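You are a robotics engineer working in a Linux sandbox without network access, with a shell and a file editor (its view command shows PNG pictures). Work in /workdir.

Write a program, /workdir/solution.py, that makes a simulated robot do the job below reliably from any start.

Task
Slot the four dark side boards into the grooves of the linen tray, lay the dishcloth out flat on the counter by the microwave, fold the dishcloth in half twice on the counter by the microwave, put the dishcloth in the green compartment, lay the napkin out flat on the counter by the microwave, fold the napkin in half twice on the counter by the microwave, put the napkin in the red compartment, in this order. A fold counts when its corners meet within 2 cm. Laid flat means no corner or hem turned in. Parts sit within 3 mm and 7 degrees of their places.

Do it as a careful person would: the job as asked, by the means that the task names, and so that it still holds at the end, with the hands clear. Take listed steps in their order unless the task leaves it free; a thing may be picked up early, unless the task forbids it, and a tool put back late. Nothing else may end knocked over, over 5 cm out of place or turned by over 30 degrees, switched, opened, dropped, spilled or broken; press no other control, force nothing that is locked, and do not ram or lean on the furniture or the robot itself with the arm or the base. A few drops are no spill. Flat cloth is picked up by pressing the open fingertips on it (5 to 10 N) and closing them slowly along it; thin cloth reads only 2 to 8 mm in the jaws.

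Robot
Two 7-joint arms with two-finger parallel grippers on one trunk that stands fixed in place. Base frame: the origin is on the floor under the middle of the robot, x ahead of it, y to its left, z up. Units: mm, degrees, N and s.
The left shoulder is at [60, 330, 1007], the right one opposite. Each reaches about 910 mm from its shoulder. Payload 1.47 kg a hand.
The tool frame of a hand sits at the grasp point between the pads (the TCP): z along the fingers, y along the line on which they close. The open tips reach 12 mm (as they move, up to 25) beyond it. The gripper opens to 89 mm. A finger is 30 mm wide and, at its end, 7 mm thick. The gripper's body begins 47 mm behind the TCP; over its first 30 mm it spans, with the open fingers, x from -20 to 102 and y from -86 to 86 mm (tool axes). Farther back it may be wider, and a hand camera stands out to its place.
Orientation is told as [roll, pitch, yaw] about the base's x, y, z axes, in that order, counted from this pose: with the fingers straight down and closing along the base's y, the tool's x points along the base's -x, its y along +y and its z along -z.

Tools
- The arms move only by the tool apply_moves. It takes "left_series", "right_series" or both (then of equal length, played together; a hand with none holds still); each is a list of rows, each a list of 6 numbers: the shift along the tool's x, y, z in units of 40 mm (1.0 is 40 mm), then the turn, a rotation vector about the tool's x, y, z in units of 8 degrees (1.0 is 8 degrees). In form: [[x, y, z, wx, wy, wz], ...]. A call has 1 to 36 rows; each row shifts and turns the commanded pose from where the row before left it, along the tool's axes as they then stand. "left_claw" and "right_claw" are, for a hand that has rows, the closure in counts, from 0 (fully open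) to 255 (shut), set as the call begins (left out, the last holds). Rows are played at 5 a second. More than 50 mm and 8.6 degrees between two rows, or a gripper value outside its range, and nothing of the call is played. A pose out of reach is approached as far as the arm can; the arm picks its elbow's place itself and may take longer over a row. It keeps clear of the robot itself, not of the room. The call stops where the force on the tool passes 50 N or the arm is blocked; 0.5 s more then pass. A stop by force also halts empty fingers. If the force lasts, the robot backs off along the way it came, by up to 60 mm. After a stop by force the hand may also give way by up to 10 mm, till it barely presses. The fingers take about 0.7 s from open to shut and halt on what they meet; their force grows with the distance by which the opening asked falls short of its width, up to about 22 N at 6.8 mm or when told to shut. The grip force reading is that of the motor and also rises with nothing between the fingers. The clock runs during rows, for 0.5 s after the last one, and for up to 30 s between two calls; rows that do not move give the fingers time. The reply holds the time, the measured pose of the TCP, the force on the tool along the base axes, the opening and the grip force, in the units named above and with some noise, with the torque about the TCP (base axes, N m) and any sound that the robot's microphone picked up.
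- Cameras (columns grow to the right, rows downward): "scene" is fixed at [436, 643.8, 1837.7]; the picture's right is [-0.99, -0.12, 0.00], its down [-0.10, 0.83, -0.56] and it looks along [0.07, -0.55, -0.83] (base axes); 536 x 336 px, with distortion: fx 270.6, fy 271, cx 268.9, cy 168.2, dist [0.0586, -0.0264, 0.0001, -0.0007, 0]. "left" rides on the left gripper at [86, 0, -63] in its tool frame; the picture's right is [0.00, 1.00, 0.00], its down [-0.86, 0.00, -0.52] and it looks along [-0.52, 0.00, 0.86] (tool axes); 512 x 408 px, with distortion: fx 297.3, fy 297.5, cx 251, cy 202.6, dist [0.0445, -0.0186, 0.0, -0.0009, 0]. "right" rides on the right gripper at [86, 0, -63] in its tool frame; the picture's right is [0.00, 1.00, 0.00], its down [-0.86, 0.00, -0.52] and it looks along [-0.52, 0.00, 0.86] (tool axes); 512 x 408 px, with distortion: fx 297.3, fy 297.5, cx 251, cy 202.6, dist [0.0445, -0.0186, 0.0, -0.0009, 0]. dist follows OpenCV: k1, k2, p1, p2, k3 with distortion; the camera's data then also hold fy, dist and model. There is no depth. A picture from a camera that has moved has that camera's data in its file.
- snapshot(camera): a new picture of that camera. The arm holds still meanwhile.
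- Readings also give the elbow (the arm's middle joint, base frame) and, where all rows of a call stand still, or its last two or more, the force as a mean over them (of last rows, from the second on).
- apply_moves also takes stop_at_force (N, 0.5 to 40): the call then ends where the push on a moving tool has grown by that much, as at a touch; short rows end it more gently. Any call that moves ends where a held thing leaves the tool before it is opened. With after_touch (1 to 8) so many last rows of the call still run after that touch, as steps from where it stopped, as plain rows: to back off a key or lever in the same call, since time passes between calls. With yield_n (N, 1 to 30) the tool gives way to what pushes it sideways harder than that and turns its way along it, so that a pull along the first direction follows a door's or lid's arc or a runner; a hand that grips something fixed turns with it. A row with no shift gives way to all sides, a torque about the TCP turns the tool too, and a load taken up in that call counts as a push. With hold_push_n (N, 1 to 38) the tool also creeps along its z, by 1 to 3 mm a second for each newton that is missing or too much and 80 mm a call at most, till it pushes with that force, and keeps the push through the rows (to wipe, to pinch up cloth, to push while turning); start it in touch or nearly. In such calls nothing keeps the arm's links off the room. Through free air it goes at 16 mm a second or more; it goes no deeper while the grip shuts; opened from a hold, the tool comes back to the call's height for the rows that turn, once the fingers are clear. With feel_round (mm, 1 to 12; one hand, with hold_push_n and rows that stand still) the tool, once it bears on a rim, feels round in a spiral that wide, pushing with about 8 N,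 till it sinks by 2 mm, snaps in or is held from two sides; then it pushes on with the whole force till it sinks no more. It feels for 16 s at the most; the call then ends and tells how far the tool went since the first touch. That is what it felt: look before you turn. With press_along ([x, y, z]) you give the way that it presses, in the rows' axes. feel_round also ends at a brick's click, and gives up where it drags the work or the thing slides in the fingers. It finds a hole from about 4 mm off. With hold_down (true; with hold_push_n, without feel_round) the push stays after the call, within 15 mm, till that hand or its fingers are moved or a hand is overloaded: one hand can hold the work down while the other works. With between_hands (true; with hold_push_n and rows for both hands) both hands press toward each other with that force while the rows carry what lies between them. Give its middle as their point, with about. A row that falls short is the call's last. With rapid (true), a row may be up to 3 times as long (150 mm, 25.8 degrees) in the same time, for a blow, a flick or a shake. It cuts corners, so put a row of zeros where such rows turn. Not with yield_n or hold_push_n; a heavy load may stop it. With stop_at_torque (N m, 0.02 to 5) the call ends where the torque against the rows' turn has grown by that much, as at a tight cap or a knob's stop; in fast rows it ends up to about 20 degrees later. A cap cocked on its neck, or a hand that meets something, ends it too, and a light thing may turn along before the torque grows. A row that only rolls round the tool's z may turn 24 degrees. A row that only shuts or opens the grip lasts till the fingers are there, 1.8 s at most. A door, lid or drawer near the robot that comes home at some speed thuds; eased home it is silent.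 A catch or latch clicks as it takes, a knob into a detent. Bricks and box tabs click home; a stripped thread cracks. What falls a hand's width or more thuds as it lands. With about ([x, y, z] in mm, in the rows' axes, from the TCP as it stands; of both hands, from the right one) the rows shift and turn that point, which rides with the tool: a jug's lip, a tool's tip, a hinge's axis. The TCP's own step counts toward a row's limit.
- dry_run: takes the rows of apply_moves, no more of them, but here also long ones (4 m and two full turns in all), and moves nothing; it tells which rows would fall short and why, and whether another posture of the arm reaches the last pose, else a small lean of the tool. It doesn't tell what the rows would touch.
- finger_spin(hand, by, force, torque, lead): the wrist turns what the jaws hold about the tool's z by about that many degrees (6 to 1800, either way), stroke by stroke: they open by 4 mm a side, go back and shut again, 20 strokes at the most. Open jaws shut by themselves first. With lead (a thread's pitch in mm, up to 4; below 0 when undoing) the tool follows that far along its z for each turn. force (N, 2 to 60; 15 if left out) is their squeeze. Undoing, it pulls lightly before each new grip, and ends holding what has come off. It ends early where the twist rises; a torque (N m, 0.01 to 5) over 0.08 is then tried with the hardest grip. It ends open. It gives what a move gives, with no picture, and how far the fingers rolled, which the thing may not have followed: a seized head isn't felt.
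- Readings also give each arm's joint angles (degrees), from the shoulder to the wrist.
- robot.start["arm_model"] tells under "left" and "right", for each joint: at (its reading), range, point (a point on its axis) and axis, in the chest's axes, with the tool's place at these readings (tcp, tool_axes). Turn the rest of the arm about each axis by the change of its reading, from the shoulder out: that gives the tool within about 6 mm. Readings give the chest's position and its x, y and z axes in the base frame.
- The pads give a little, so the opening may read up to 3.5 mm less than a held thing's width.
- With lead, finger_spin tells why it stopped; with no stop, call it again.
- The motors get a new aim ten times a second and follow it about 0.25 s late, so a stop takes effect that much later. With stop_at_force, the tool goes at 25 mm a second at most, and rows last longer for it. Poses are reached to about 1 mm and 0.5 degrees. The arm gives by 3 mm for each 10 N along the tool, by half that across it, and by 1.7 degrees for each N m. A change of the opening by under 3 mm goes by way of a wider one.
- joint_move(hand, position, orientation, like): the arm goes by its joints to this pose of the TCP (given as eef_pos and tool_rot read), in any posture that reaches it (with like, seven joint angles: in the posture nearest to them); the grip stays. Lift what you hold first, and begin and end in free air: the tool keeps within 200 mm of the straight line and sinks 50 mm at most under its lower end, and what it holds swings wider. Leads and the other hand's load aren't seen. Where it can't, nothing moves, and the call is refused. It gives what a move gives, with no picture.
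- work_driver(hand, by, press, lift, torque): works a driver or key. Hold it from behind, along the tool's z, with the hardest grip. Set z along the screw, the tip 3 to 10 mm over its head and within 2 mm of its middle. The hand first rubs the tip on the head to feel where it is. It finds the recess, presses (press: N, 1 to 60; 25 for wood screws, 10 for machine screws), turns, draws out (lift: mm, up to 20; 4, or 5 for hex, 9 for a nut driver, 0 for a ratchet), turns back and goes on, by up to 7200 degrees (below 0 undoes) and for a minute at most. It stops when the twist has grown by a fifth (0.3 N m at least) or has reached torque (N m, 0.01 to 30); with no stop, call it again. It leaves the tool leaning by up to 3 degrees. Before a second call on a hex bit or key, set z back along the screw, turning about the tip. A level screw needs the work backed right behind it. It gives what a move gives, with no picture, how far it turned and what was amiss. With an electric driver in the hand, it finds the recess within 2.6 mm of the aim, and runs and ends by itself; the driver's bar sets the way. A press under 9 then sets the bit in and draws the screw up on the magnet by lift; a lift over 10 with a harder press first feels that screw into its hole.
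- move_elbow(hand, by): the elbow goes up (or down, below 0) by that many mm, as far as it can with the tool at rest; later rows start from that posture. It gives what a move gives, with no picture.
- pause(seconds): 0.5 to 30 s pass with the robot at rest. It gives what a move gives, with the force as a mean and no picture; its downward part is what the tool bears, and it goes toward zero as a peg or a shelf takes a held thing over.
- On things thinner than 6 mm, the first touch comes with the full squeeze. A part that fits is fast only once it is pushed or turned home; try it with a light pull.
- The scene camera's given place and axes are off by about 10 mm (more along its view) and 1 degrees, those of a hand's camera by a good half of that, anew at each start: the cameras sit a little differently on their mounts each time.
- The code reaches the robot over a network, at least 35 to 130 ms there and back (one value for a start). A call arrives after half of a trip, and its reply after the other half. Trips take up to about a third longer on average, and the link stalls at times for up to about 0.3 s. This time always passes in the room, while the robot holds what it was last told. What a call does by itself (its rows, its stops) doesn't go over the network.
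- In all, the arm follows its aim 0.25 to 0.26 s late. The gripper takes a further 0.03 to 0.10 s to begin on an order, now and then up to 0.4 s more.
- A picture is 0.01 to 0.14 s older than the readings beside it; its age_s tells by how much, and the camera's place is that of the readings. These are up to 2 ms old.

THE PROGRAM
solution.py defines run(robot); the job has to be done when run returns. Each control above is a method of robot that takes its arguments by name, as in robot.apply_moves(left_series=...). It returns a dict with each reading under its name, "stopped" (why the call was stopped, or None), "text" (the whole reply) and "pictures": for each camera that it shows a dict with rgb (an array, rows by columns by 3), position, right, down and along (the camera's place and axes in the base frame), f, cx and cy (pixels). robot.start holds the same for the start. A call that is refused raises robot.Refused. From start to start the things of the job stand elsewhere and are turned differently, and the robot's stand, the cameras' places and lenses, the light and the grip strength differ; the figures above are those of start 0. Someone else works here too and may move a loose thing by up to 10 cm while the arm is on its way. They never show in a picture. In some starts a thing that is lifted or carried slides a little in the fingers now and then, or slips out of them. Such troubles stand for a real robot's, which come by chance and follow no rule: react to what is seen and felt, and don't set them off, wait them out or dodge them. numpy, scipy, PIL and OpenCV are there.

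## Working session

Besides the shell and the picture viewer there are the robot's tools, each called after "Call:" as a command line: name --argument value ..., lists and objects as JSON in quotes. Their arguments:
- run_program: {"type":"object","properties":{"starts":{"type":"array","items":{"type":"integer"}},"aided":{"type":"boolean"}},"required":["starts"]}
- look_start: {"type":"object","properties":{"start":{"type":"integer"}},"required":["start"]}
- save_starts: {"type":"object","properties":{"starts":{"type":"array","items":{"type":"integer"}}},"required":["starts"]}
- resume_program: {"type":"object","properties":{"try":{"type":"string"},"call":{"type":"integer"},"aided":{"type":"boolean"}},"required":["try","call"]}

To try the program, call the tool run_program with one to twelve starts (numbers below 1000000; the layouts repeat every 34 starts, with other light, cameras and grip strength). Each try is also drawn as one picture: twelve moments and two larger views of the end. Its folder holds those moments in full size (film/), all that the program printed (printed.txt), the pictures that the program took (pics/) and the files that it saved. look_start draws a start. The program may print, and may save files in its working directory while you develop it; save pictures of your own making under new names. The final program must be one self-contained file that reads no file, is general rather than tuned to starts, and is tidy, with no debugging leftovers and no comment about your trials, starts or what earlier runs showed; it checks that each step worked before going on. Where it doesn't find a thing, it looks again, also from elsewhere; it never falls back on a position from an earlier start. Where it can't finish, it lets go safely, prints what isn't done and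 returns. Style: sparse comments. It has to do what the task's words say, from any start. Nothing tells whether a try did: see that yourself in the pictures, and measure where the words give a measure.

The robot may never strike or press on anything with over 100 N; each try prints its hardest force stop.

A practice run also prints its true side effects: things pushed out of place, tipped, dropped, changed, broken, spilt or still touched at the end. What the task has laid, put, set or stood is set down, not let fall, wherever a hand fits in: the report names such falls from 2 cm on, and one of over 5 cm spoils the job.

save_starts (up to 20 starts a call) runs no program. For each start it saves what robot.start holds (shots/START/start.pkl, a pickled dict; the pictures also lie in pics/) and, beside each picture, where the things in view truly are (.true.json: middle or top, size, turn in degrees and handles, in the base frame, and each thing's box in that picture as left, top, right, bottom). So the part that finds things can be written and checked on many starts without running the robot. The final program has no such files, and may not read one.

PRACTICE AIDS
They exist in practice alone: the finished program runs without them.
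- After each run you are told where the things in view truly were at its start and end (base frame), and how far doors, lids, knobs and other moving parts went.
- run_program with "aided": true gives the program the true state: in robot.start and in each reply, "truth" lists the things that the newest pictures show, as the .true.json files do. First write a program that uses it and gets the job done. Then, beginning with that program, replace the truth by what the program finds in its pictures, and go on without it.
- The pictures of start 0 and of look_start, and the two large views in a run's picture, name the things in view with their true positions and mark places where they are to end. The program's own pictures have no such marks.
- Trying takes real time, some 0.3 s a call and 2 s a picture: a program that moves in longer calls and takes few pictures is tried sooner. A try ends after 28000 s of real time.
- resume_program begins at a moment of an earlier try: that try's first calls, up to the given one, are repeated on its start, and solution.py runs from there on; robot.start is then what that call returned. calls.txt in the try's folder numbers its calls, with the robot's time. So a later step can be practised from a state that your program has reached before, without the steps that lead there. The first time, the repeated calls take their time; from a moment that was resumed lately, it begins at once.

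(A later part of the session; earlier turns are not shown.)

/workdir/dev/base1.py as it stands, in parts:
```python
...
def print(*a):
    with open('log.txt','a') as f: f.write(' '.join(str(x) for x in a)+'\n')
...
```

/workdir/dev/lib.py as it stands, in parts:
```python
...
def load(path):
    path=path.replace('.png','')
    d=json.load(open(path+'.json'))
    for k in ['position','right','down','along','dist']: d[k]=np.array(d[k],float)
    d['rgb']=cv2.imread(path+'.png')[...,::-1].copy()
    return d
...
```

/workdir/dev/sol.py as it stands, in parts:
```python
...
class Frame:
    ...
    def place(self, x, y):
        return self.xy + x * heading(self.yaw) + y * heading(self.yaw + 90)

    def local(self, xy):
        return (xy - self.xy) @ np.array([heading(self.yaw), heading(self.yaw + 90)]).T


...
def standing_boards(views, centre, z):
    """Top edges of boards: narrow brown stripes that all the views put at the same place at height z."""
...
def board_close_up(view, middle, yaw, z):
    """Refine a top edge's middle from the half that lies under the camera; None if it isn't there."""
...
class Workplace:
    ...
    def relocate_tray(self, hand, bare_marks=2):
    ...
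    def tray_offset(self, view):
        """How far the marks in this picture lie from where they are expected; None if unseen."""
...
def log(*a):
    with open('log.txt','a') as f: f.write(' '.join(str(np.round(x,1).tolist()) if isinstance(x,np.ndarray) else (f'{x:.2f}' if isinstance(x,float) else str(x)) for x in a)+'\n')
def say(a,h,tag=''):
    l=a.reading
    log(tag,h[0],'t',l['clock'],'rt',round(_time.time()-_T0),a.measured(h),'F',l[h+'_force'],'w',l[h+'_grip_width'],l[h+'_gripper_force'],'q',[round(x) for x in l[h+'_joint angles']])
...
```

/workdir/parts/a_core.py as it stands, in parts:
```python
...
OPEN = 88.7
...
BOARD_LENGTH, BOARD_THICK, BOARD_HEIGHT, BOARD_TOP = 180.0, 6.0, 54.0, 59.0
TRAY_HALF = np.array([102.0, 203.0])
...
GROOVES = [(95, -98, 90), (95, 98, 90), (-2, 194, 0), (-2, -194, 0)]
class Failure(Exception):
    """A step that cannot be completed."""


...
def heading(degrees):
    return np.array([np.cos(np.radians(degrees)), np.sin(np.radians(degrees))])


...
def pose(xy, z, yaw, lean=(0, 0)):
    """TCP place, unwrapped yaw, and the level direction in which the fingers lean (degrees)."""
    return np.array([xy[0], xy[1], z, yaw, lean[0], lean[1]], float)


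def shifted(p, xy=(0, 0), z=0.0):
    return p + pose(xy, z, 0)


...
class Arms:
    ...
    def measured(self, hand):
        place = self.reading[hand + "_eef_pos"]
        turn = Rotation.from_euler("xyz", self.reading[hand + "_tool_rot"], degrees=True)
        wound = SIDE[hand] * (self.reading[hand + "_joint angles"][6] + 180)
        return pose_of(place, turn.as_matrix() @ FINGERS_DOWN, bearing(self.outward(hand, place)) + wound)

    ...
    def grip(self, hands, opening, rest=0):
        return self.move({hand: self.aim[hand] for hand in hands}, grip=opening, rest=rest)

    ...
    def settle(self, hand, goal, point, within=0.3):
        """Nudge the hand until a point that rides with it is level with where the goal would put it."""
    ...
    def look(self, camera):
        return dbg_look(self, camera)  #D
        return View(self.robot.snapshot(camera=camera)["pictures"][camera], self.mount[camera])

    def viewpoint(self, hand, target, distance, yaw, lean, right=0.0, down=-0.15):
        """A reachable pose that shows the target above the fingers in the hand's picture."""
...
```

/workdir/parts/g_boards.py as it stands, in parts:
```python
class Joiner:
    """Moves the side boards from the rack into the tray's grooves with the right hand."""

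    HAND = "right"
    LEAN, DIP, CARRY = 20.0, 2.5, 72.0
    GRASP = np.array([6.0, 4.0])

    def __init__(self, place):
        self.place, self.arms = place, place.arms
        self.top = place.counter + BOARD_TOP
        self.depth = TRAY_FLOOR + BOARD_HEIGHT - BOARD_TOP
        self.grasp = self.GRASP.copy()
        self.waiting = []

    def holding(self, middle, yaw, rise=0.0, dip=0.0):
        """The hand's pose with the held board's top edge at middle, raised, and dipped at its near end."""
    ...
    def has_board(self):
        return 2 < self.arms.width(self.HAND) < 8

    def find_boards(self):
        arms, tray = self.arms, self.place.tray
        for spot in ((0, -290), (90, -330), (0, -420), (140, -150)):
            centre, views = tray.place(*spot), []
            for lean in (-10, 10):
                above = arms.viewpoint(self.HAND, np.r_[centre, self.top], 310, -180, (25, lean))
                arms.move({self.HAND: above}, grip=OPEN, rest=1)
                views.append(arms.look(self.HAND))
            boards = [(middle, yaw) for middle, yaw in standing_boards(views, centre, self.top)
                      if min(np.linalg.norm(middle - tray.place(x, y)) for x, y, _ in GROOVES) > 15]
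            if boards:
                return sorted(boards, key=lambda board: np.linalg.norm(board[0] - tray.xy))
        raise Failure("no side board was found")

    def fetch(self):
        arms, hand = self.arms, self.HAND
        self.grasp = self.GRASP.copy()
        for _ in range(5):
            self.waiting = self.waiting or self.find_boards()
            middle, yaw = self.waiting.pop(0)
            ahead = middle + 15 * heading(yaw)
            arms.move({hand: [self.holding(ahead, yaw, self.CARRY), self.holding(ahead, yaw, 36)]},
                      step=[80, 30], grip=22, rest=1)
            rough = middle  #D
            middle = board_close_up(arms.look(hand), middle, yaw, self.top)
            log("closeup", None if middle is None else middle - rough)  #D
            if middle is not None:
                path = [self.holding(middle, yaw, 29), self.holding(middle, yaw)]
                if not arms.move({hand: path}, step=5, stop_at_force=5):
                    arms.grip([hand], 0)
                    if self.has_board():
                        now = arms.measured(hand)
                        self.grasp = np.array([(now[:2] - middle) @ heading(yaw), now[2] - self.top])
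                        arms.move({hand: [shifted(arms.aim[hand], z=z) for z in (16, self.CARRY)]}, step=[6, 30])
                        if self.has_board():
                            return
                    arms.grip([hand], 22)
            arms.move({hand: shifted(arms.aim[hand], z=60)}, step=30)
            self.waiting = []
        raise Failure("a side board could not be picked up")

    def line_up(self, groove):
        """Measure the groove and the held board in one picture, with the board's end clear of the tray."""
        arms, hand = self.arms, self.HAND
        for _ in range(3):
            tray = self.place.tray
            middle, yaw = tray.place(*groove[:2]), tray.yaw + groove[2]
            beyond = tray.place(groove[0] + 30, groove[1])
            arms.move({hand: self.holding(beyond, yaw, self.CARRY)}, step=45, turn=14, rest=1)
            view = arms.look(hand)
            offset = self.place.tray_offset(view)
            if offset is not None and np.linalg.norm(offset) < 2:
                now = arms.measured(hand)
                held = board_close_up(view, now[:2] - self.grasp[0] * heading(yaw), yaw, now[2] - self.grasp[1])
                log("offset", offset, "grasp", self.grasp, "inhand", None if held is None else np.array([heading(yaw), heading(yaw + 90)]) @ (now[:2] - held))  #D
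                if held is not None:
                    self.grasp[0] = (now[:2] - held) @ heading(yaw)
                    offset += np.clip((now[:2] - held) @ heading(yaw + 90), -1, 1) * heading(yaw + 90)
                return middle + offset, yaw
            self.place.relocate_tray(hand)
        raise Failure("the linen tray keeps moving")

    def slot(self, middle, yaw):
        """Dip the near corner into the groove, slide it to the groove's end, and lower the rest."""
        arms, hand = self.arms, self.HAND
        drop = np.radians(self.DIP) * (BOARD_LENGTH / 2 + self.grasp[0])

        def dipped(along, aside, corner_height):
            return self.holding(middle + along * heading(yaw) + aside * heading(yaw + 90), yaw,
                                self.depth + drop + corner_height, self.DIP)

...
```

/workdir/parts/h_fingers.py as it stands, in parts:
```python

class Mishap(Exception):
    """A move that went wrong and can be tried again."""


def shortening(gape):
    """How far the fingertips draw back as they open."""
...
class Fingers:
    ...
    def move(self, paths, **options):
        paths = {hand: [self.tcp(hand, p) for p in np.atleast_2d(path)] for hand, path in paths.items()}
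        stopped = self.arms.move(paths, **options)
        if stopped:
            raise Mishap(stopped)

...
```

```bash
cd /workdir; ls; ls dev; ls runs 2>/dev/null | tail -15; cat dev/dbg.py; cat dev/mk.sh dev/res.sh dev/lg.sh dev/t_all.py dev/t_boards.py dev/t_cloth.py
```

```text
__pycache__
dev
parts
pics
runs
shots
solution.py
start0
base0.py
base1.py
crop.py
dbg.py
ed.py
f1.py
fl.py
flatstat.py
h_linen_old.py
i_linen_037.py
i_linen_mid.py
irons.py
keep043
lg.sh
lib.py
mk.sh
mock.py
mont.py
pin.py
pk.py
pol.py
res.sh
scenes0.png
scenes1.png
scenes2.png
seq.py
show.sh
sol.py
story.py
sum.sh
summ.py
t_all.py
t_boards.py
t_cloth.py
t_e1.py
t_e10.py
t_e11.py
t_e12.py
t_e13.py
t_e14.py
t_e15.py
t_e16.py
t_e17.py
t_e2.py
t_e3.py
t_e4.py
t_e5.py
t_e6.py
t_e7.py
t_e8.py
t_e9.py
tiles.py
v.png
var.sh
043_start56
043_start67
044_start33
045_start15
045_start2
045_start22
045_start26
045_start34
045_start35
045_start37
045_start39
045_start48
045_start56
045_start67
045_start7


import time as _time, pickle as _pickle
_T0=_time.time(); _S={'tiles':[],'calls':0}
def log(*a):
    with open('log.txt','a') as f: f.write(' '.join(str(np.round(x,1).tolist()) if isinstance(x,np.ndarray) else (f'{x:.2f}' if isinstance(x,float) else str(x)) for x in a)+'\n')
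def say(a,h,tag=''):
    l=a.reading
    log(tag,h[0],'t',l['clock'],'rt',round(_time.time()-_T0),a.measured(h),'F',l[h+'_force'],'w',l[h+'_grip_width'],l[h+'_gripper_force'],'q',[round(x) for x in l[h+'_joint angles']])
def which(robot):
    p=robot.start['pictures']['scene']['position'][0]
    T={0:436,1:427.6,2:1085.6,4:776.3,6:1123.1,9:685.9,16:1131.3,21:944.0,24:1114.7,26:1128.9,27:476.8,31:317.7}
    return min(T,key=lambda k:abs(T[k]-p))
def run(robot):
    import traceback
    try: trial(robot)
    except Exception: log(traceback.format_exc()[-600:])
def dbg_look(a,cam):
    r=a.robot.snapshot(camera=cam); v=View(r['pictures'][cam],a.mount[cam]); _S['view']=v; _S['truth']=r.get('truth',[]); _S['t']=r.get('clock',a.reading['clock'])
    return v
def true_cloth(colour):
    for t in _S['truth']:
        if t['name']==('dishcloth' if colour=='green' else 'napkin'): return t
def gaps(t):
    c=np.array(t['own_corners']); d=np.linalg.norm(c[:,None]-c,axis=2)
    if d.max()<90: return 'GAP4 %d'%d.max()
    s=np.sort(d[np.triu_indices(4,1)])
    return 'GAP2 %d %d'%(s[0],s[1]) if s[1]<70 and s[2]>200 else ''
def tile(c,outs,marks=(),grid=None,z=2):
    g=(c.grid if grid is None else grid)[::-1,::-1]; v=_S['view']; im=v.sample(v.rgb,g,c.place.counter+z).copy()
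    e0=g[1,0]-g[0,0]; e1=g[0,1]-g[0,0]
    px=lambda p:(int(round((p[:2]-g[0,0])@e1/(e1@e1))),int(round((p[:2]-g[0,0])@e0/(e0@e0))))
    for q in outs:
        for k in q.corners[:5]:
            if k.score>0.03: cv2.line(im,px(k.xy),px(k.xy+20*k.inward),(0,255,255),2); cv2.putText(im,'%d'%(100*k.score),px(k.xy-14*k.inward),0,0.6,(0,0,255),2)
    t=true_cloth(c.colour)
    for k in (t['own_corners'] if t else []): cv2.circle(im,px(np.array(k)),4,(255,255,0),-1)
    for m in marks: cv2.drawMarker(im,px(np.array(m)),(255,0,255),0,14,2)
    _S['tiles'].append(im); _S['px']=px; flush()
def flush(): cv2.imwrite('tile%02d.jpg'%len(_S['tiles']),_S['tiles'][-1][...,::-1])
def note(c,o):
    _S['colour']=c.colour; _S['c']=c
    t=true_cloth(c.colour); tile(c,[o]); keep(c,'see',o.points)
    log('see#%d'%len(_S['tiles']),'t',_S['t'],round(o.area),*((np.array(t['own_corners']).astype(int).tolist(),t['lies_open'],int(t['top_z']),gaps(t)) if t else ()))
def did(name,worth,details):
    log('  do',name,float(worth),[getattr(d,'xy',np.array(d)).round().tolist() for d in details])
    im=_S['tiles'][-1]
    cv2.putText(im,name+' '+' '.join(str(int(d)) for d in details if np.isscalar(d)),(5,25),0,0.9,(255,0,255),2)
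    for d in details:
        if hasattr(d,'xy'): cv2.circle(im,_S['px'](d.xy),14,(255,0,255),2)
    flush()
def mid(c,h,p,gap):
    t=true_cloth(c.colour)
    log('  mid',h[0],p.round(),np.round(gap),[[int(x) for x in k] for k in t['own_corners'] if np.linalg.norm(k[:2]-p)<60] if t else '')
def final(c):
    w=c.place; a=w.arms; T=w.tray
    a.move({'left':a.viewpoint('left',np.r_[T.mark(c.colour),T.z],300,130,(20,-25))},rest=1); a.look('left')
    tile(c,[],grid=level_grid(T.mark(c.colour),T.yaw,np.arange(-150,150,.5),np.arange(-125,125,.5)),z=20); t=true_cloth(c.colour); keep(c,'final')
    if t: log('final#%d'%len(_S['tiles']),'t',_S['t'],(np.array(t['centre'][:2])-T.mark(c.colour)).round(),np.array(t['own_corners']).astype(int).tolist(),t['lies_open'],int(t['top_z']),gaps(t))
def peek(c,tag):
    if not _S.get('peek'): return
    c.arms.look('left'); t=true_cloth(c.colour); log(' ',tag,t and np.array(t['own_corners']).astype(int).tolist(),[(c.arms.width(h),c.arms.force(h).round().tolist()) for h in HANDS])
def keep(c,kind,extra=None):
    v=_S['view']; _S['kept']=_S.get('kept',0)+1
    _pickle.dump(dict(kind=kind,tile=len(_S['tiles']),colour=c.colour,folds=c.folds,picture=v.picture,mount=c.arms.mount['left'],tray=vars(c.table),truth=true_cloth(c.colour),extra=extra,aim=c.arms.aim),open('k%03d.pkl'%_S['kept'],'wb'))
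def judge(c,o):
    t=true_cloth(c.colour); k=np.array(t['own_corners']); d=np.linalg.norm(k[:,None]-k,axis=2); s=np.sort(d[np.triu_indices(4,1)])
    if c.folds or len(c.areas)>=_S.get('most',8): return True
    return t['lies_open']>=0.95 and s[0]>268 and max(o.depth(p) for p in k)<5 and k[:,2].max()<925
def lifted(c,behind):
    t=true_cloth(c.colour); keep(c,'lift',behind); log('  lifted',behind,t and np.array(t['own_corners']).astype(int).tolist(),[c.arms.width(h) for h in HANDS])
def watch(f,tag):
    a=f.arms
    if tag not in('shut','laid') and not _S.get('watch'): return
    v=a.look('left'); _S['w']=_S.get('w',0)+1; im=v.rgb[...,::-1].copy(); cv2.putText(im,tag,(5,45),0,0.8,(255,0,255),2); cv2.imwrite('w%02d.jpg'%_S['w'],im)
    t=true_cloth(_S['colour']); log('  w',tag,t and np.array(t['own_corners']).astype(int).tolist(),[a.width(h) for h in HANDS],[a.force(h).round().astype(int).tolist() for h in HANDS],[round(float(np.linalg.norm(a.measured(h)-a.aim[h]))) for h in HANDS]); keep(_S['c'],tag)
#!/bin/bash
# mk.sh tailfile
cd /workdir; cat parts/[a-y]_*.py dev/dbg.py > dev/sol.py; cat dev/sol.py "$1" > solution.py; python3 -m py_compile solution.py
#!/bin/bash
# res.sh tail rundir : build with the calibration of that run inlined
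cd /workdir; python3 - "$2" > /tmp/cal.py <<'P'
import pickle,sys
m,T=pickle.load(open('runs/'+sys.argv[1]+'/cal.pkl','rb'))
print('''def resumed(robot):
    w=Workplace(robot); w.arms.mount={h:np.array(v) for h,v in %r.items()}; w.tray=Tray(%f,%f,%f,%f); w.counter=w.tray.z-16
    _pickle.dump((w.arms.mount,vars(w.tray)),open('cal.pkl','wb'))
    w.table=Frame(*w.tray.place(-145,415),w.counter,w.tray.yaw); w.left_edge=230
    return w
_Arms=Arms
class Arms(_Arms):
    def __init__(s,robot):
        robot.start.setdefault('pictures',{})
        for h in HANDS: robot.start['pictures'][h]=robot.snapshot(camera=h)['pictures'][h]
        robot.start.setdefault('arm_model',{h:{'point':[[60,330*SIDE[h],0]]} for h in HANDS})
        _Arms.__init__(s,robot)
'''%({h:v.tolist() for h,v in m.items()},*T['xy'],T['z'],T['yaw']))
P
cat /tmp/cal.py "$1" > /tmp/tail.py; dev/mk.sh /tmp/tail.py
#!/bin/bash
# lg.sh start [width]
cat $(ls -d /workdir/runs/*_start$1* | grep -E "_start$1(\$|[^0-9])" | tail -1)/log.txt | sed -E 's/ rt [0-9]+ \[[^]]*\]//; s/ q \[.*//; s/  +/ /g' | cut -c1-${2:-150}
def trial(robot):
    w=Workplace(robot); a=w.arms; w.survey()
    _pickle.dump((a.mount,vars(w.tray)),open('cal.pkl','wb'))
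    try: Joiner(w).build()
    except Failure as f: log('FAIL boards',f); a.grip(['right'],30); a.move({'right':shifted(a.aim['right'],z=80)})
    say(a,'right','BOARDS'); w.find_table()
    for colour in ('green','red'):
        c=Linen(w,colour); c.put_away(); final(c)
def trial(robot):
    w=Workplace(robot); a=w.arms; w.survey(); say(a,'right')
    _pickle.dump((a.mount,vars(w.tray)),open('cal.pkl','wb'))
    Joiner(w).build()
    T=w.tray
    a.move({'right':a.viewpoint('right',np.r_[T.place(0,-60),T.z],400,-180,(25,0))}); 
    for t in robot.snapshot(camera='right').get('truth',[]):
        if t['name'] in('side board','linen tray'): log(t['name'],t['centre'],t['yaw'],t['tilt'])
    a.move({'right':w.rest_pose('right')})
    for xy,d in (((130,420),450),((230,520),330)):
        a.move({'left':a.viewpoint('left',np.r_[T.place(*xy),910],d,180,(25,0))},rest=1); a.look('left')
def trial(robot):
    w=Workplace(robot); a=w.arms; w.survey(); w.find_table()
    _pickle.dump((a.mount,vars(w.tray)),open('cal.pkl','wb'))
    for colour in ('green','red'):
        c=Linen(w,colour); c.put_away(); final(c)
```

```bash
cd /workdir; for s in 7 15 34; do echo == $s; sed -n '1,/BOARDS/p' runs/045_start$s/log.txt | sed -E 's/ rt [0-9]+//; s/ q \[.*//' | cut -c1-170 | grep -v calib | head -40; done; ls runs/045_start7 runs/045_start7/pics | head -70
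```

```text
== 7
  board 0.99 [538.0, -376.9] -2.00
  board 0.98 [536.9, -410.9] -2.00
  board 0.98 [535.7, -443.9] -2.00
  board 0.97 [539.2, -343.9] -2.00
  board 0.72 [666.0, -261.4] 89.00
  board 0.47 [670.1, -133.2] 87.00
closeup None
  board 0.98 [539.2, -343.9] -2.00
  board 0.98 [536.9, -410.9] -2.00
  board 0.98 [538.0, -376.9] -2.00
  board 0.96 [535.7, -443.9] -2.00
  board 0.72 [665.9, -262.4] 89.00
  board 0.46 [670.0, -135.2] 87.00
closeup None
  board 0.99 [536.9, -410.9] -2.00
  board 0.98 [538.0, -376.9] -2.00
  board 0.97 [539.2, -343.9] -2.00
  board 0.96 [535.7, -443.9] -2.00
  board 0.72 [666.8, -231.5] -90.00
closeup None
  board 0.98 [535.7, -443.9] -2.00
  board 0.96 [539.2, -342.9] -2.00
  board 0.96 [535.9, -409.9] -2.00
  board 0.94 [537.1, -375.9] -2.00
  board 0.73 [666.0, -260.4] 89.00
  board 0.48 [668.7, -132.3] 88.00
closeup None
  board 0.98 [535.7, -443.9] -2.00
  board 0.97 [539.2, -342.9] -2.00
  board 0.94 [536.9, -409.9] -2.00
  board 0.92 [538.1, -375.9] -2.00
  board 0.73 [666.8, -232.5] -90.00
closeup None
FAIL boards a side board could not be picked up
BOARDS r t 72.50 [665.6, -253.3, 1152.4, -270.0, 8.1, -19.0] F [-0.5, 0.3, 1.3] w 29.50 0.20
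== 15
  board 0.99 [437.9, -416.1] -3.00
  board 0.98 [439.7, -382.2] -3.00
  board 0.98 [440.4, -349.2] -3.00
  board 0.98 [436.2, -449.1] -3.00
closeup [0.3, 1.2]
offset [0.0, -0.3] grasp [6.3, 4.1] inhand [6.3, -0.3]
corner [ 0.5  0.4 -0.9 -0.2 -0.3  0.1] r t 44.70 [550.3, -186.1, 987.4, -90.2, -0.3, 22.6] F [-0.9, -0.7, 0.1] w 5.90 27.00
corner [-1.3 -1.1 -4.6  0.4 -0.1  0.3] r t 47.10 [548.5, -187.6, 983.7, -89.6, -0.1, 22.8] F [0.9, 0.2, -0.2] w 5.90 27.30
slid [-1.2 -1.5 -4.4  0.4  0.1  0.1] r t 48.40 [548.6, -191.0, 983.9, -89.6, 0.0, 22.6] F [-0.4, 2.3, 0.4] w 5.90 26.70
down [-0.  -0.3 -0.1  0.4 -0.   0. ] r t 51.00 [549.0, -187.7, 973.0, -89.6, -0.0, 20.0] F [-0.3, 0.2, -0.1] w 5.90 27.50
pressed 27.9 r t 55.50 [550.6, -194.0, 996.9, -90.1, 0.2, 20.0] F [0.0, -0.8, 0.4] w 0.00 22.90
tray [454.9, -96.2] -0.10
closeup [0.5, 0.5]
  board 0.97 [436.0, -449.3] -3.00
  board 0.94 [436.8, -415.3] -3.00
  board 0.93 [443.1, -390.6] -3.00
closeup None
  board 0.97 [437.8, -415.4] -3.00
  board 0.97 [437.0, -449.4] -3.00
  board 0.93 [443.0, -390.4] -4.00
closeup [-1.8, -1.1]
  board 0.98 [437.0, -449.4] -3.00
  board 0.96 [437.7, -416.4] -3.00
  board 0.92 [443.1, -390.6] -3.00
closeup [-3.1, -1.6]
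  board 0.98 [436.0, -449.3] -3.00
  board 0.98 [437.7, -416.4] -3.00
  board 0.94 [443.1, -390.6] -3.00
closeup [-1.9, -1.9]
FAIL boards a side board could not be picked up
BOARDS r t 110.10 [445.0, -394.2, 1128.8, -182.8, 20.0, -0.6] F [-0.3, 0.0, -0.1] w 29.50 0.10
== 34
  board 0.97 [502.2, -493.1] -4.00
  board 0.97 [509.2, -392.4] -4.00
  board 0.92 [503.6, -459.1] -4.00
  board 0.92 [506.9, -426.3] -4.00
closeup [-0.2, 0.3]
offset [-0.0, 0.0] grasp [5.4, 4.3] inhand [7.9, 0.0]
corner [-1.6  0.1  4.7  0.1  0.1  0.3] r t 45.00 [597.6, -233.6, 993.1, -89.8, 0.1, 22.8] F [0.6, -0.5, 1.5] w 5.90 27.00
corner [-0.   0.4  4.5 -0.4 -0.1 -0.1] r t 47.60 [599.2, -233.3, 992.9, -90.3, -0.2, 22.4] F [0.0, -0.7, 0.3] w 5.90 27.40
corner [ 1.2  0.5  4.5 -0.  -0.4 -0.1] r t 51.90 [600.4, -233.2, 992.9, -90.0, -0.4, 22.4] F [-0.8, -0.8, 0.6] w 5.90 27.00
corner [-2.3 -1.4  4.5  0.2  0.7 -0.2] r t 56.90 [596.9, -235.1, 992.9, -89.8, 0.7, 22.3] F [0.8, 0.7, -0.3] w 5.90 27.10
corner [ 1.8  1.   4.6 -0.  -0.5 -0.1] r t 61.70 [601.0, -232.7, 993.0, -90.0, -0.5, 22.4] F [-0.5, 0.6, 0.7] w 5.90 27.20
FAIL boards slot
BOARDS r t 63.70 [601.9, -230.9, 1071.5, -89.9, -0.3, 22.4] F [-0.5, 0.2, 0.1] w 30.30 0.10
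runs/045_start7:
cal.pkl
calls.txt
film
film.png
k001.pkl
k002.pkl
k003.pkl
k004.pkl
k005.pkl
k006.pkl
k007.pkl
k008.pkl
k009.pkl
k010.pkl
k011.pkl
k012.pkl
k013.pkl
k014.pkl
k015.pkl
k016.pkl
k017.pkl
k018.pkl
k019.pkl
k020.pkl
k021.pkl
k022.pkl
k023.pkl
k024.pkl
k025.pkl
k026.pkl
k027.pkl
k028.pkl
k029.pkl
k030.pkl
k031.pkl
k032.pkl
k033.pkl
k034.pkl
log.txt
pics
printed.txt
solution.py
tile01.jpg
tile02.jpg
tile03.jpg
tile04.jpg
tile05.jpg
tile06.jpg
tile07.jpg
tile08.jpg
tile09.jpg
tile10.jpg
tile11.jpg
tile12.jpg
tile13.jpg
tile14.jpg
tile15.jpg
tile16.jpg
tile17.jpg
tile18.jpg
tile19.jpg
tile20.jpg
tile21.jpg
tile22.jpg
tile23.jpg
tile24.jpg
tile25.jpg
tile26.jpg
w01.jpg
```

```bash
cd /workdir; sed -n 55,90p runs/045_start15/calls.txt | cut -c1-220; ls runs/045_start15/pics | grep png | head -40 | tr '\n' ' '; python3 -c "
import json
for t in json.load(open('shots/15/pics/000_scene.true.json')): print(t)
" | cut -c1-330
```

```text
55 66.9 s apply_moves
56 67.9 s apply_moves
57 68.9 s apply_moves
58 70.1 s apply_moves
59 70.2 s snapshot
60 71.4 s apply_moves
61 71.5 s snapshot
62 75.2 s apply_moves
63 75.3 s snapshot
64 76.3 s apply_moves
65 78.0 s apply_moves
66 78.2 s snapshot
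67 79.3 s apply_moves
68 79.4 s snapshot
69 83.3 s apply_moves
70 83.4 s snapshot
71 85.8 s apply_moves
72 86.9 s apply_moves
73 88.1 s apply_moves
74 88.2 s snapshot
75 89.4 s apply_moves
76 89.5 s snapshot
77 93.1 s apply_moves
78 93.2 s snapshot
79 95.7 s apply_moves
80 96.7 s apply_moves
81 97.9 s apply_moves
82 98.0 s snapshot
83 99.8 s apply_moves
84 99.9 s snapshot
85 104.5 s apply_moves
86 104.7 s snapshot
87 107.1 s apply_moves
88 108.3 s apply_moves
89 109.3 s apply_moves
90 110.1 s apply_moves
000_left.png 000_right.png 000_scene.png 003_left.png 006_left.png 008_left.png 010_left.png 012_left.png 015_left.png 018_right.png 021_right.png 023_right.png 025_right.png 027_right.png 030_right.png 032_right.png 034_right.png 037_right.png 043_right.png 059_right.png 061_right.png 070_right.png 072_right.png 075_right.png 078_right.png 080_right.png 083_right.png 087_right.png 090_right.png 092_right.png 097_right.png 099_right.png 102_right.png 110_left.png 112_left.png 127_left.png 141_left.png 160_left.png 174_left.png 191_left.png time_s
things
```

```bash
cd /workdir; sed -n 30,50p runs/045_start34/calls.txt | cut -c1-220; ls runs/045_start34/pics | grep png | head -22 | tr '\n' ' '; cat dev/mont.py; for s in 37 56 67; do echo == $s; sed -n '1,/BOARDS/p' runs/045_start$s/log.txt | sed -E 's/ rt [0-9]+//; s/ q \[.*//' | cut -c1-170 | grep -v calib | tail -9; done
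```

```text
30 27.9 s snapshot
31 31.9 s apply_moves
32 32.0 s snapshot
33 34.5 s apply_moves
34 35.5 s apply_moves
35 37.0 s apply_moves
36 39.6 s apply_moves
37 39.6 s snapshot
38 41.0 s apply_moves
39 41.7 s apply_moves
40 42.5 s apply_moves
41 43.2 s apply_moves
42 43.9 s apply_moves
43 45.0 s apply_moves
44 45.9 s apply_moves
45 46.6 s apply_moves
46 47.6 s apply_moves
47 48.6 s apply_moves
48 49.3 s apply_moves
49 50.0 s apply_moves
50 50.8 s apply_moves
000_left.png 000_right.png 000_scene.png 004_left.png 006_left.png 008_left.png 011_left.png 013_left.png 015_left.png 019_right.png 021_right.png 023_right.png 026_right.png 028_right.png 030_right.png 032_right.png 035_right.png 038_right.png 044_right.png 080_left.png 083_left.png 098_left.png import sys,cv2,numpy as np,glob,os
# mont.py cols scale files...
cols=int(sys.argv[1]); sc=float(sys.argv[2]); fs=sys.argv[3:]
ims=[]
for f in fs:
    a=cv2.imread(f); a=cv2.resize(a,None,fx=sc,fy=sc,interpolation=cv2.INTER_CUBIC if sc>1 else cv2.INTER_AREA)
    cv2.putText(a,os.path.basename(f)[:-4],(4,14),0,0.5,(0,0,0),3);cv2.putText(a,os.path.basename(f)[:-4],(4,14),0,0.5,(0,255,255),1)
    ims.append(a)
H=max(a.shape[0] for a in ims);W=max(a.shape[1] for a in ims)
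rows=(len(ims)+cols-1)//cols
m=np.zeros((rows*H,cols*W,3),np.uint8)
for i,a in enumerate(ims): m[i//cols*H:i//cols*H+a.shape[0],i%cols*W:i%cols*W+a.shape[1]]=a
cv2.imwrite('/workdir/dev/v.png',m)
== 37
closeup [-0.5, -0.3]
offset [-0.6, -0.2] grasp [7.2, 4.0] inhand [7.7, -0.7]
corner [ 1.2  0.3 -3.3  0.1  0.1  0.2] r t 128.80 [559.1, -291.1, 984.8, -180.1, 22.6, 0.2] F [0.5, -0.6, 0.6] w 6.20 26.90
slid [-1.6  0.5 -3.3  0.2 -0.2  0.1] r t 130.00 [553.3, -290.9, 984.8, -180.0, 22.3, -0.0] F [1.3, 0.0, -0.1] w 6.20 26.60
down [-0.9  1.   5.1  0.1 -0.1 -0.2] r t 131.90 [556.0, -290.4, 977.9, -180.1, 19.9, -0.3] F [-2.2, -0.6, 2.0] w 6.20 26.80
slid [-2.1 -0.4 -4.8 -0.3 -0.3  0.1] r t 133.30 [552.8, -291.8, 983.3, -180.5, 22.2, 0.0] F [0.8, 1.6, -1.0] w 6.20 26.90
down [-0.5 -0.2  4.4 -0.1  0.5 -0.1] r t 135.40 [554.9, -291.6, 977.2, -180.3, 20.5, -0.1] F [-0.5, 0.3, 0.7] w 6.20 27.10
FAIL boards slot
BOARDS r t 137.90 [556.1, -290.9, 1056.7, -180.4, 19.8, 0.1] F [0.9, -0.7, -0.3] w 29.90 0.00
== 56
closeup [0.5, 0.5]
offset [-0.4, -0.0] grasp [6.2, 5.9] inhand [7.4, 0.5]
corner [ 0.4 -0.4 -2.6  0.  -0.2  0.2] r t 129.10 [509.0, -341.7, 987.9, -180.1, 22.3, 0.2] F [-0.1, -0.6, 1.5] w 5.90 27.20
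slid [-0.9 -0.3 -2.8  0.  -0.1  0.1] r t 130.30 [504.7, -341.6, 987.7, -180.1, 22.4, 0.1] F [1.0, -0.1, 3.3] w 5.90 27.20
down [-0.6 -0.1  4.   0.   0.2 -0.3] r t 132.80 [507.1, -341.4, 979.2, -180.1, 20.2, -0.3] F [-0.2, 0.2, 0.8] w 5.90 27.40
slid [-1.9  0.  -5.1 -0.1  0.1  0.3] r t 134.40 [503.7, -341.3, 985.4, -180.2, 22.6, 0.3] F [0.1, 0.5, 0.0] w 5.90 27.30
down [ 0.3 -0.4  4.2 -0.2  0.2  0.1] r t 136.40 [506.5, -341.7, 979.4, -180.3, 20.2, 0.1] F [-0.2, 0.8, 1.7] w 5.90 26.90
FAIL boards slot
BOARDS r t 138.70 [506.0, -341.6, 1058.8, -180.3, 20.3, 0.2] F [-0.3, -0.8, 0.7] w 30.30 0.00
== 67
closeup [0.4, 1.5]
offset [0.1, 0.2] grasp [6.4, 4.4] inhand [6.9, -0.7]
corner [ 0.7  0.5 -2.7 -0.3 -0.1  0.3] r t 42.70 [599.8, -135.5, 986.2, -90.3, -0.1, 22.8] F [0.3, -0.5, -0.2] w 5.90 27.30
slid [ 0.7 -1.8 -5.1 -0.2  0.1 -0.1] r t 43.80 [599.8, -140.8, 983.8, -90.2, 0.1, 22.4] F [-1.3, 1.3, -1.2] w 5.90 26.20
down [ 0.1 -1.9  5.2 -0.1  0.4  0.2] r t 45.80 [599.2, -138.8, 978.9, -90.1, 0.4, 20.2] F [0.4, 0.6, 0.3] w 5.90 27.00
slid [ 0.7 -1.6 -4.5 -0.2 -0.1 -0.4] r t 47.20 [599.8, -140.6, 984.4, -90.2, -0.1, 22.1] F [-0.1, 0.6, -1.0] w 5.90 27.20
down [ 0.5 -0.3  5.5 -0.1 -0.2  0.2] r t 49.40 [599.6, -138.7, 979.2, -90.1, -0.2, 20.2] F [0.1, -0.1, 1.2] w 5.90 27.60
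FAIL boards slot
BOARDS r t 51.90 [599.0, -135.4, 1057.5, -90.1, -0.3, 19.5] F [0.3, -0.4, -0.3] w 29.80 0.00
```

```bash
cd /workdir; P=runs/045_start15/pics; python3 dev/mont.py 3 0.9 $P/061_right.png $P/070_right.png $P/072_right.png $P/075_right.png $P/083_right.png $P/087_right.png; grep -i board runs/045_start15/printed.txt | head; python3 -c "
import json
for t in json.load(open('shots/15/pics/000_scene.true.json'))['things']:
    if 'board' in t['name'] or 'rack' in t['name'] or 'tray' in t['name']: print(t)
" | cut -c1-330
```

```text
{'name': 'side board', 'centre': [441.0, -349.0, 942.0], 'size': [180.0, 6.0, 54.0], 'yaw': -3.0, 'tilt': 0, 'foot_top_z': [915.0, 969.0], 'box': [210, 250, 269, 278]}
{'name': 'side board', 'centre': [439.0, -383.0, 942.0], 'size': [180.0, 6.0, 54.0], 'yaw': -3.0, 'tilt': 0, 'foot_top_z': [915.0, 969.0], 'box': [206, 261, 265, 289]}
{'name': 'side board', 'centre': [437.0, -417.0, 942.0], 'size': [180.0, 6.0, 54.0], 'yaw': -3.0, 'tilt': 0, 'foot_top_z': [915.0, 969.0], 'box': [201, 271, 261, 300]}
{'name': 'side board', 'centre': [435.0, -451.0, 942.0], 'size': [180.0, 6.0, 54.0], 'yaw': -3.0, 'tilt': 0, 'foot_top_z': [915.0, 969.0], 'box': [195, 282, 257, 312]}
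{'name': 'linen tray', 'centre': [455.0, -95.0, 933.0], 'size': [406.0, 204.0, 46.0], 'yaw': -90.0, 'tilt': 0, 'foot_top_z': [910.0, 956.0], 'box': [219, 145, 314, 263]}
{'name': 'slotted rack', 'centre': [438.0, -400.0, 918.0], 'size': [124.0, 196.0, 16.0], 'yaw': -93.0, 'tilt': 0, 'foot_top_z': [910.0, 926.0], 'box': [194, 254, 273, 317]}
{'name': 'plastic board', 'centre': [720.0, -140.0, 915.0], 'size': [380.0, 260.0, 11.0], 'yaw': -90.0, 'tilt': 0, 'foot_top_z': [910.0, 921.0], 'box': [291, 174, 396, 300]}
```

View /workdir/dev/v.png

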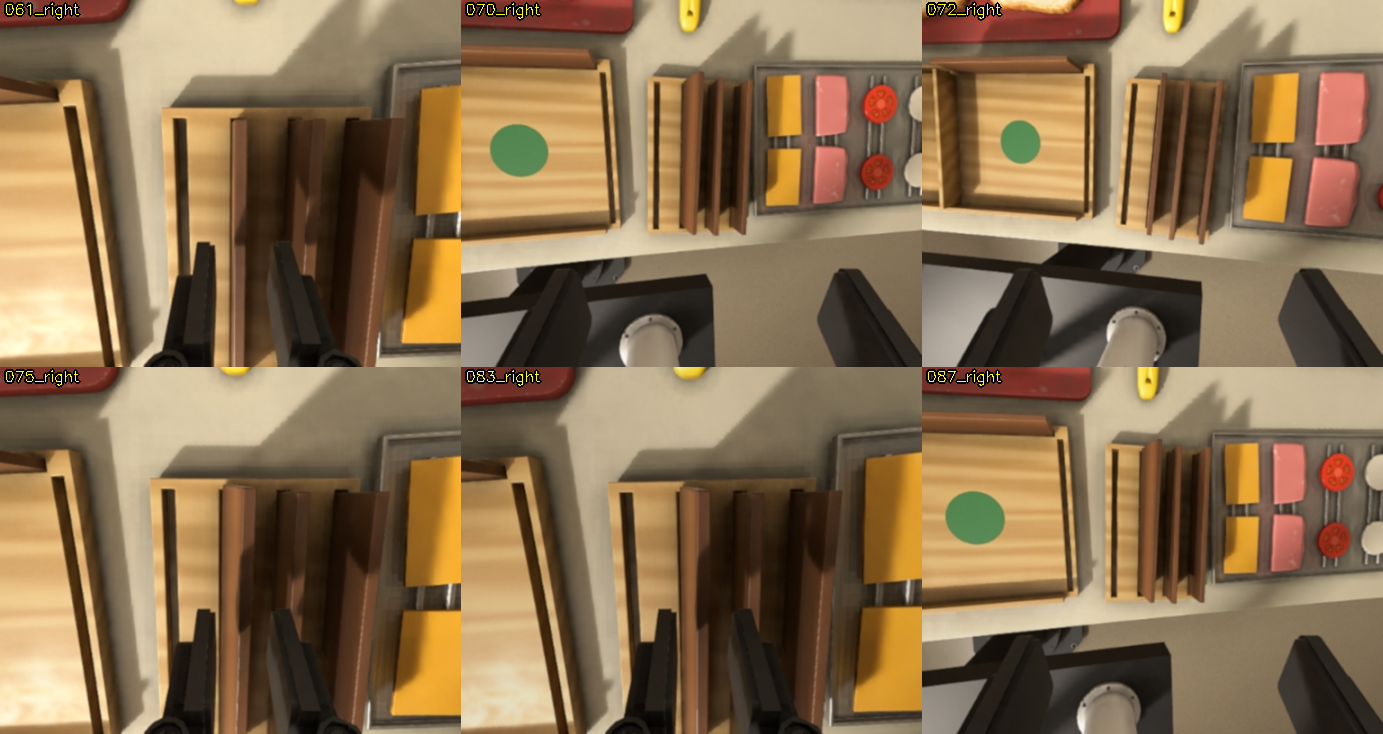

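```bash
cd /workdir; cat dev/ed.py; python3 - <<'P'
import re
s=open('parts/g_boards.py').read()
a=s.index('    def find_boards'); b=s.index('    def line_up')
s=s[:a]+'''    def find_boards(self):
        arms, tray = self.arms, self.place.tray
        for spot in ((0, -290), (90, -330), (0, -420), (140, -150)):
            centre, views = tray.place(*spot), []
            for lean in (-10, 10):
                above = arms.viewpoint(self.HAND, np.r_[centre, self.top], 310, -180, (25, lean))
                arms.move({self.HAND: above}, grip=OPEN, rest=1)
                views.append(arms.look(self.HAND))
            boards = [(middle, yaw) for middle, yaw in standing_boards(views, centre, self.top)
                      if (np.abs(tray.local(middle)) > TRAY_HALF + 20).any()]
            if boards:
                return sorted(boards, key=lambda board: np.linalg.norm(board[0] - tray.xy))
        raise Failure("no standing side board was found")

    def fetch(self):
        arms, hand = self.arms, self.HAND
        for attempt in range(8):
            self.grasp = self.GRASP.copy()
            self.waiting = self.waiting or self.find_boards()
            middle, yaw = self.waiting.pop(attempt // 2 % len(self.waiting))
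            ahead = middle + 15 * heading(yaw)
            arms.move({hand: [self.holding(ahead, yaw, self.CARRY), self.holding(ahead, yaw, 36)]},
                      step=[80, 30], grip=self.GAPE, rest=1)
            rough = middle  #D
            middle = board_close_up(arms.look(hand), middle, yaw, self.top)
            log("closeup", None if middle is None else middle - rough)  #D
            if middle is not None and self.pick(middle, yaw):
                return
            arms.move({hand: shifted(arms.aim[hand], z=60)}, step=30, grip=self.GAPE)
            self.waiting = []
        raise Failure("a side board could not be picked up")

    def pick(self, middle, yaw, rise=0.0):
        arms, hand = self.arms, self.HAND
        self.grasp = self.GRASP.copy()
        arms.move({hand: [self.holding(middle, yaw, rise + 29), self.holding(middle, yaw, rise)]}, step=5, stop_at_force=5)
        if arms.measured(hand)[2] < self.top + rise + 14:
            arms.grip([hand], 0)
            now = arms.measured(hand)
            self.grasp = np.array([(now[:2] - middle) @ heading(yaw), now[2] - self.top - rise])
            arms.move({hand: [shifted(arms.aim[hand], z=z) for z in (16, self.CARRY)]}, step=[6, 30])
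        self.disturbed |= not self.has_board()
        return self.has_board()

'''+s[b:]
s=s.replace('LEAN, DIP, CARRY = 20.0, 2.5, 72.0','LEAN, DIP, CARRY, GAPE = 20.0, 2.5, 72.0, 26.0')
s=s.replace('''        self.waiting = []

    def holding''','''        self.waiting, self.disturbed = [], False

    def holding''')
s=s.replace('''            view = arms.look(hand)
            offset = self.place.tray_offset(view)''','''            if not self.has_board():
                raise Mishap("the board slipped out")
            view = arms.look(hand)
            offset = self.place.tray_offset(view)''')
a=s.index('    def slot')
s=s[:a]+'''    def regrip(self, groove):
        """Stand the board on the tray's floor, aslant over its groove, and take a fresh hold of it."""
        arms, hand = self.arms, self.HAND
        middle, yaw = self.line_up(groove)
        yaw += 2.5 * np.sign(groove[1])
        self.grasp[1] = self.GRASP[1]
        standing = self.holding(middle, yaw, self.depth)
        arms.move({hand: shifted(standing, z=55)})
        arms.move({hand: standing}, step=5, stop_at_force=3)
        arms.grip([hand], 10)
        arms.move({hand: standing}, step=3, stop_at_force=8)
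        arms.grip([hand], 0)
        self.grasp[1] += arms.measured(hand)[2] - standing[2]
        say(arms, hand, "regripped")  #D
        arms.move({hand: shifted(standing, z=self.CARRY - self.depth)}, step=20)

    def slot(self, middle, yaw):
        """Dip the near corner into the groove, slide it to the groove's end, and lower the rest."""
        arms, hand = self.arms, self.HAND
        drop = np.radians(self.DIP) * (BOARD_LENGTH / 2 + self.grasp[0])

        def dipped(along, aside, corner_height):
            return self.holding(middle + along * heading(yaw) + aside * heading(yaw + 90), yaw,
                                self.depth + drop + corner_height, self.DIP)

        arms.move({hand: dipped(3, 0, 22)}, step=25)
        for aside in (0, 0.8, -0.8, 1.6, -1.6):
            corner = middle + (3 - BOARD_LENGTH / 2) * heading(yaw) + aside * heading(yaw + 90)
            arms.aim[hand] = arms.measured(hand)
            if arms.move({hand: [dipped(3, aside, 6), dipped(3, aside, 2)]}, step=[5, 4], stop_at_force=3):
                raise Mishap("the board has slid in the fingers")
            arms.settle(hand, dipped(3, aside, 2), np.r_[corner, self.place.tray.z + 2], 0.45)
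            arms.aim[hand] = dipped(3, aside, 2 + arms.measured(hand)[2] - dipped(3, aside, 2)[2])
            arms.move({hand: dipped(3, aside, -4.5)}, step=2, stop_at_force=2.5)
            say(arms, hand, "corner %s" % (arms.measured(hand) - dipped(3, 0, 0)).round(1))  #D
            if arms.measured(hand)[2] < dipped(3, aside, -1.4)[2]:
                break
        else:
            raise Mishap("the groove was not felt")
        for along in (-1.5, -3):
            arms.move({hand: dipped(along, aside, -4.5)}, step=2)
            say(arms, hand, "slid %s" % (arms.measured(hand) - dipped(0, 0, 0)).round(1))  #D
            level = self.holding(middle + (along + 1) * heading(yaw) + aside * heading(yaw + 90), yaw)
            arms.move({hand: [dipped(along, aside, -9.3), shifted(level, z=1.5), shifted(level, z=-3)]},
                      step=2, turn=1, stop_at_force=6)
            say(arms, hand, "down %s" % (arms.measured(hand) - level).round(1))  #D
            if arms.measured(hand)[2] < level[2] + 4:
                break
        if not self.has_board():
            raise Mishap("the board slipped out")

    def press_home(self, middle, yaw):
        """Let go, and press on the top edge to feel that the board is home; else pick it up again."""
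        arms, hand = self.arms, self.HAND
        arms.grip([hand], 18)
        home = pose(middle, self.top + self.TOUCH, yaw - 180, self.LEAN * heading(yaw))
        over = shifted(home, z=14)
        arms.move({hand: [shifted(arms.aim[hand], z=34), over]}, step=20)
        arms.move({hand: [over, over, shifted(home, z=-8)]}, step=3, grip=0, stop_at_force=4)
        proud = arms.measured(hand)[2] - home[2]
        say(arms, hand, "pressed %.1f" % proud)  #D
        arms.move({hand: shifted(over, z=14)})
        if proud > 2.2:
            arms.grip([hand], self.GAPE)
            self.pick(middle, yaw, proud)
        if not -3 < proud <= 2.2:
            raise Mishap("the board is not home")

    def fit(self, groove):
        for attempt in range(6):
            try:
                if not self.has_board():
                    self.fetch()
                if attempt or self.disturbed:
                    self.regrip(groove)
                middle, yaw = self.line_up(groove)
                self.slot(middle, yaw)
                return self.press_home(middle, yaw)
            except Mishap as mishap:
                log("MISHAP", mishap)  #D
                self.disturbed |= not self.has_board()
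                clear = self.arms.measured(self.HAND)
                clear[2] = self.top + self.CARRY + 10
                self.arms.move({self.HAND: clear}, step=20)
        raise Failure("a side board would not go into its groove")

    def build(self):
        for groove in GROOVES:
            self.fit(groove)
            self.place.relocate_tray(self.HAND)
'''
s=s.replace('LEAN, DIP, CARRY, GAPE = 20.0, 2.5, 72.0, 26.0','LEAN, DIP, CARRY, GAPE, TOUCH = 20.0, 2.5, 72.0, 26.0, 27.7')
open('parts/g_boards.py','w').write(s)
h=open('parts/h_fingers.py').read()
m='''

class Mishap(Exception):
    """A move that went wrong and can be tried again."""
'''
h=h.replace(m,'',1); open('parts/h_fingers.py','w').write(h)
c=open('parts/a_core.py').read()
c=c.replace('''    """A step that cannot be completed."""
''','''    """A step that cannot be completed."""
'''+m); open('parts/a_core.py','w').write(c)
P
head -8 parts/h_fingers.py; grep -h "^pressed" runs/045_*/log.txt | awk '{print $2}' | sort -n | tr '\n' ' '
```

```text
def sub(f,a,b):
    f='/workdir/'+f; s=open(f).read(); assert a in s,(f,a); open(f,'w').write(s.replace(a,b,1))
def between(f,a,b,new):
    f='/workdir/'+f; s=open(f).read(); i=s.index(a); j=s.index(b,i+1) if b else len(s); open(f,'w').write(s[:i]+new+s[j:])


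def shortening(gape):
    """How far the fingertips draw back as they open."""
    return 0.00236 * np.maximum(gape - 16, 0) ** 2


class Pinch:
26.2 26.2 26.3 26.4 27.1 27.3 27.3 27.5 27.5 27.6 27.6 27.7 27.8 27.8 27.8 27.8 27.9 27.9 27.9 28.0 28.0 28.0 28.0 28.1 28.1 28.1 28.2 28.4 28.5 28.5 28.6 
```

```bash
cd /workdir; diff dev/keep043/i_linen.py parts/i_linen.py | grep '^<' | cut -c1-170 | head -150; grep -n "class Clamp" -A28 dev/keep043/h_fingers.py | cut -c1-170; grep -n "def scoop" -A26 dev/keep043/h_fingers.py | cut -c1-170
```

```text
<         self.grid = level_grid(self.table.xy, self.table.yaw, np.arange(-75.0, 545), np.arange(-215.0, 285))
<         self.tried, self.areas, self.stroked = [], [], set()
<     def outlines(self, view):
<         return cloth_outlines(view, self.colour, self.grid, self.place.counter + 2)
<             outline = next(iter(self.outlines(self.place.overlook(self.table.place(x, y)))), None)
<             return (corner.score + 0.05) * 0.3 ** sum(np.linalg.norm(corner.xy - xy) < 15 for xy in self.tried)
<             hidden = 1.5 - min(*corner.runs, 70) / 70
<             yield 0.6 * fresh(corner) * np.clip((gain * hidden - 20) / 60, 0, 1), self.drag, (corner, x, y)
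<             if not (175 < np.linalg.norm(chord) < CLOTH_SIDE + 10 and -12 < bearing(chord) - self.table.yaw < 165):
<             worth = min(fresh(left), fresh(right)) * exposed * (0.35 + 1.2 * max(hems)) * (0.7 if body > 0 else 1.2)
<     def stuck(self):
<         """Whether the cloth has stayed doubled through the last moves."""
<         return len(self.areas) > 3 and max(self.areas[-3:]) < min(self.areas[-4] + 0.04, 0.7)
<         """Draw one corner low over the counter to its place; of a doubled cloth, the top layer only."""
<         pinches = [Pinch.of_hem("left", corner.xy, *hems) for hems in itertools.permutations(corner.hems())]
<         for pinch in pinches if self.stuck() else ():
<             pinch.xy, pinch.gape = pinch.xy + 16 * corner.inward, 40
<         strains = [self.fingers.wind(pinch, goal, twist) for pinch in pinches]
<         if np.isinf(min(strains)):
<         pinch = pinches[np.argmin(strains)]
<         self.fingers.pinch([pinch], 5 if self.stuck() else 9)
<         hems = [corner.hems()[::int(sign) * SIDE[hand]] for hand, corner in zip(HANDS, (left, right))]
<         out = unit(x * self.ahead + (2.2 if x > 0 else 1) * y * self.left)
<         path = [pose(corner - 5 * x * self.ahead + along * out, rise, nearest(bearing(out) + 45, 190, 90))
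<         """Push the folded cloth out over the edge, and grip all layers of its near hem."""
<         inset = self.side / 4 - (9 if self.folds == 1 else 4)
<             aside = y[x < max(x.min(), 0) + 25].max() - inset
<             spine = x[np.abs(y - aside) < 15]
<             overhang = 3 - spine.min()
<             if overhang > 10:
<                 overhang = max(overhang, self.side / self.folds - 12 - spine.max())
<             log("  hem", float(aside), float(3 - spine.min()), float(self.side / self.folds - 12 - spine.max()))  #D
<             if overhang > (13 if self.folds == 1 else OVERHANG - 7) or pushes == 3:
<                 return self.fingers.scoop(self.table.place(0, aside), self.ahead, np.clip(overhang, 13, 38), inset)
<             self.push_out(outline, OVERHANG - overhang)
<         patches = self.outlines(self.arms.look("left"))
<         self.fingers.carry(clamp.paths(corner + 3 * self.left, way, [(38, 46, 35), (4, 20, 48)]), 15, rest=1)
<         arms.grip(["left"], 26)
<         arms.move({"left": [shifted(arms.aim["left"], -back * way, up) for back, up in ((25, 10), (35, 35), (0, 120))]},
<                   step=[8, 12, 40])
<         watch(self.fingers, "left")  #D
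<         corner = tray.mark(self.colour) - 62 * way + (self.side / 4 - 2) * heading(tray.yaw + 90)
<         self.fingers.carry({"left": clamp.tips(arms.aim["left"][:2] + 50 * way, 190, self.ahead, 0)})
<         stages = np.array([(40, 175, 0), (105, 160, 0), (105, 152, 0), (105, 110, 8), (80, 96, 16), (35, 60, 24), (3, 25, 28)])
<         for _ in range(14):
<                 self.folds = 0
<                     self.second_fold(self.take_hem(outline))
69:class Clamp:
70-    """The left hand's flat hold on a hem: how deep, and how far from its left corner."""
71-
72-    LEAN, CANT = 45.0, 20.0
73-
74-    def __init__(self, depth, inset):
75-        self.depth, self.inset = depth, inset
76-
77-    @classmethod
78-    def tips(cls, xy, rise, way, lean=LEAN):
79-        """Fingers that lean toward way, with the wrist swung aside so that it clears the shoulder."""
80-        square = pose(xy, rise, bearing(way) + 270, lean * way)
81-        cant = Rotation.from_euler("y", cls.CANT, degrees=True).as_matrix()
82-        return pose_of(square[:3], axes(square) @ cant, square[3])
83-
84-    def paths(self, corner, way, stages):
85-        """Waypoints for stages, each a shift toward way, a rise and a lean."""
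86-        base = corner + self.depth * way - self.inset * heading(bearing(way) + 90)
87-        return {"left": [self.tips(base + along * way, rise, way, lean) for along, rise, lean in stages]}
88-
89-
90-class Fingers:
91-    """Works on cloth with poses that give the fingertips' place and their rise over the counter."""
92-
93-    HULL = np.array([(x, y * share, z) for share in (-1, -0.5, 0, 0.5, 1) for x, y, z in
94-                     [(-20, 80, -47), (20, 80, -47), (-20, 80, -77), (20, 80, -77), (60, 25, -47), (102, 25, -47),
95-                      (105, 25, -77), (-40, 40, -105), (-42, 42, -140), (-45, 45, -180), (-15, 40, 0), (15, 40, 0)]])
96-
97-    def __init__(self, place):
187:    def scoop(self, root, way, overhang, inset):
188-        """Lift a hem that overhangs the counter's edge at root with one finger, and shut the other on it."""
189-        along, across, depth = heading(Clamp.LEAN - 90), heading(Clamp.LEAN), overhang - 6
190-
191-        def lifting(slope, gape, back=0, up=0):
192-            lower = (overhang + 1) * heading(180 - slope) + depth * along + (-back, up)
193-            ahead, rise = lower + gape / 2 * across + shortening(gape) * along
194-            return Clamp.tips(root + ahead * way, rise, way)
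195-
196-        self.move({"left": [Clamp.tips(root + 30 * way, 130, way, 0), lifting(0, 76, 25, 45)]}, step=70, grip=76)
197-        self.move({"left": [lifting(-40, 76, 31), lifting(-40, 76, 3, -3)]}, step=12, rest=1)
198-        watch(self, "under")  #D
199-        self.move({"left": [lifting(slope, 76, 3) for slope in range(-30, 41, 10)]})
200-        for gape in (48, 28, 12, 0):
201-            self.move({"left": lifting(90 - Clamp.LEAN, gape)}, grip=gape)
202-        watch(self, "shut")  #D
203-        if not self.holds("left"):
204-            self.move({"left": [lifting(45, 0, 50, 20), lifting(45, 0, 40, 120)]}, step=30)
205-            raise Mishap("the hem was missed")
206-        return Clamp(depth, inset)
207-
208-    def holds(self, hand):
209-        return 1 < self.arms.width(hand) < 25
210-
211-    def let_go(self, hands, opening=OPEN):
212-        arms = self.arms
213-        arms.grip(hands, opening, rest=1)
```

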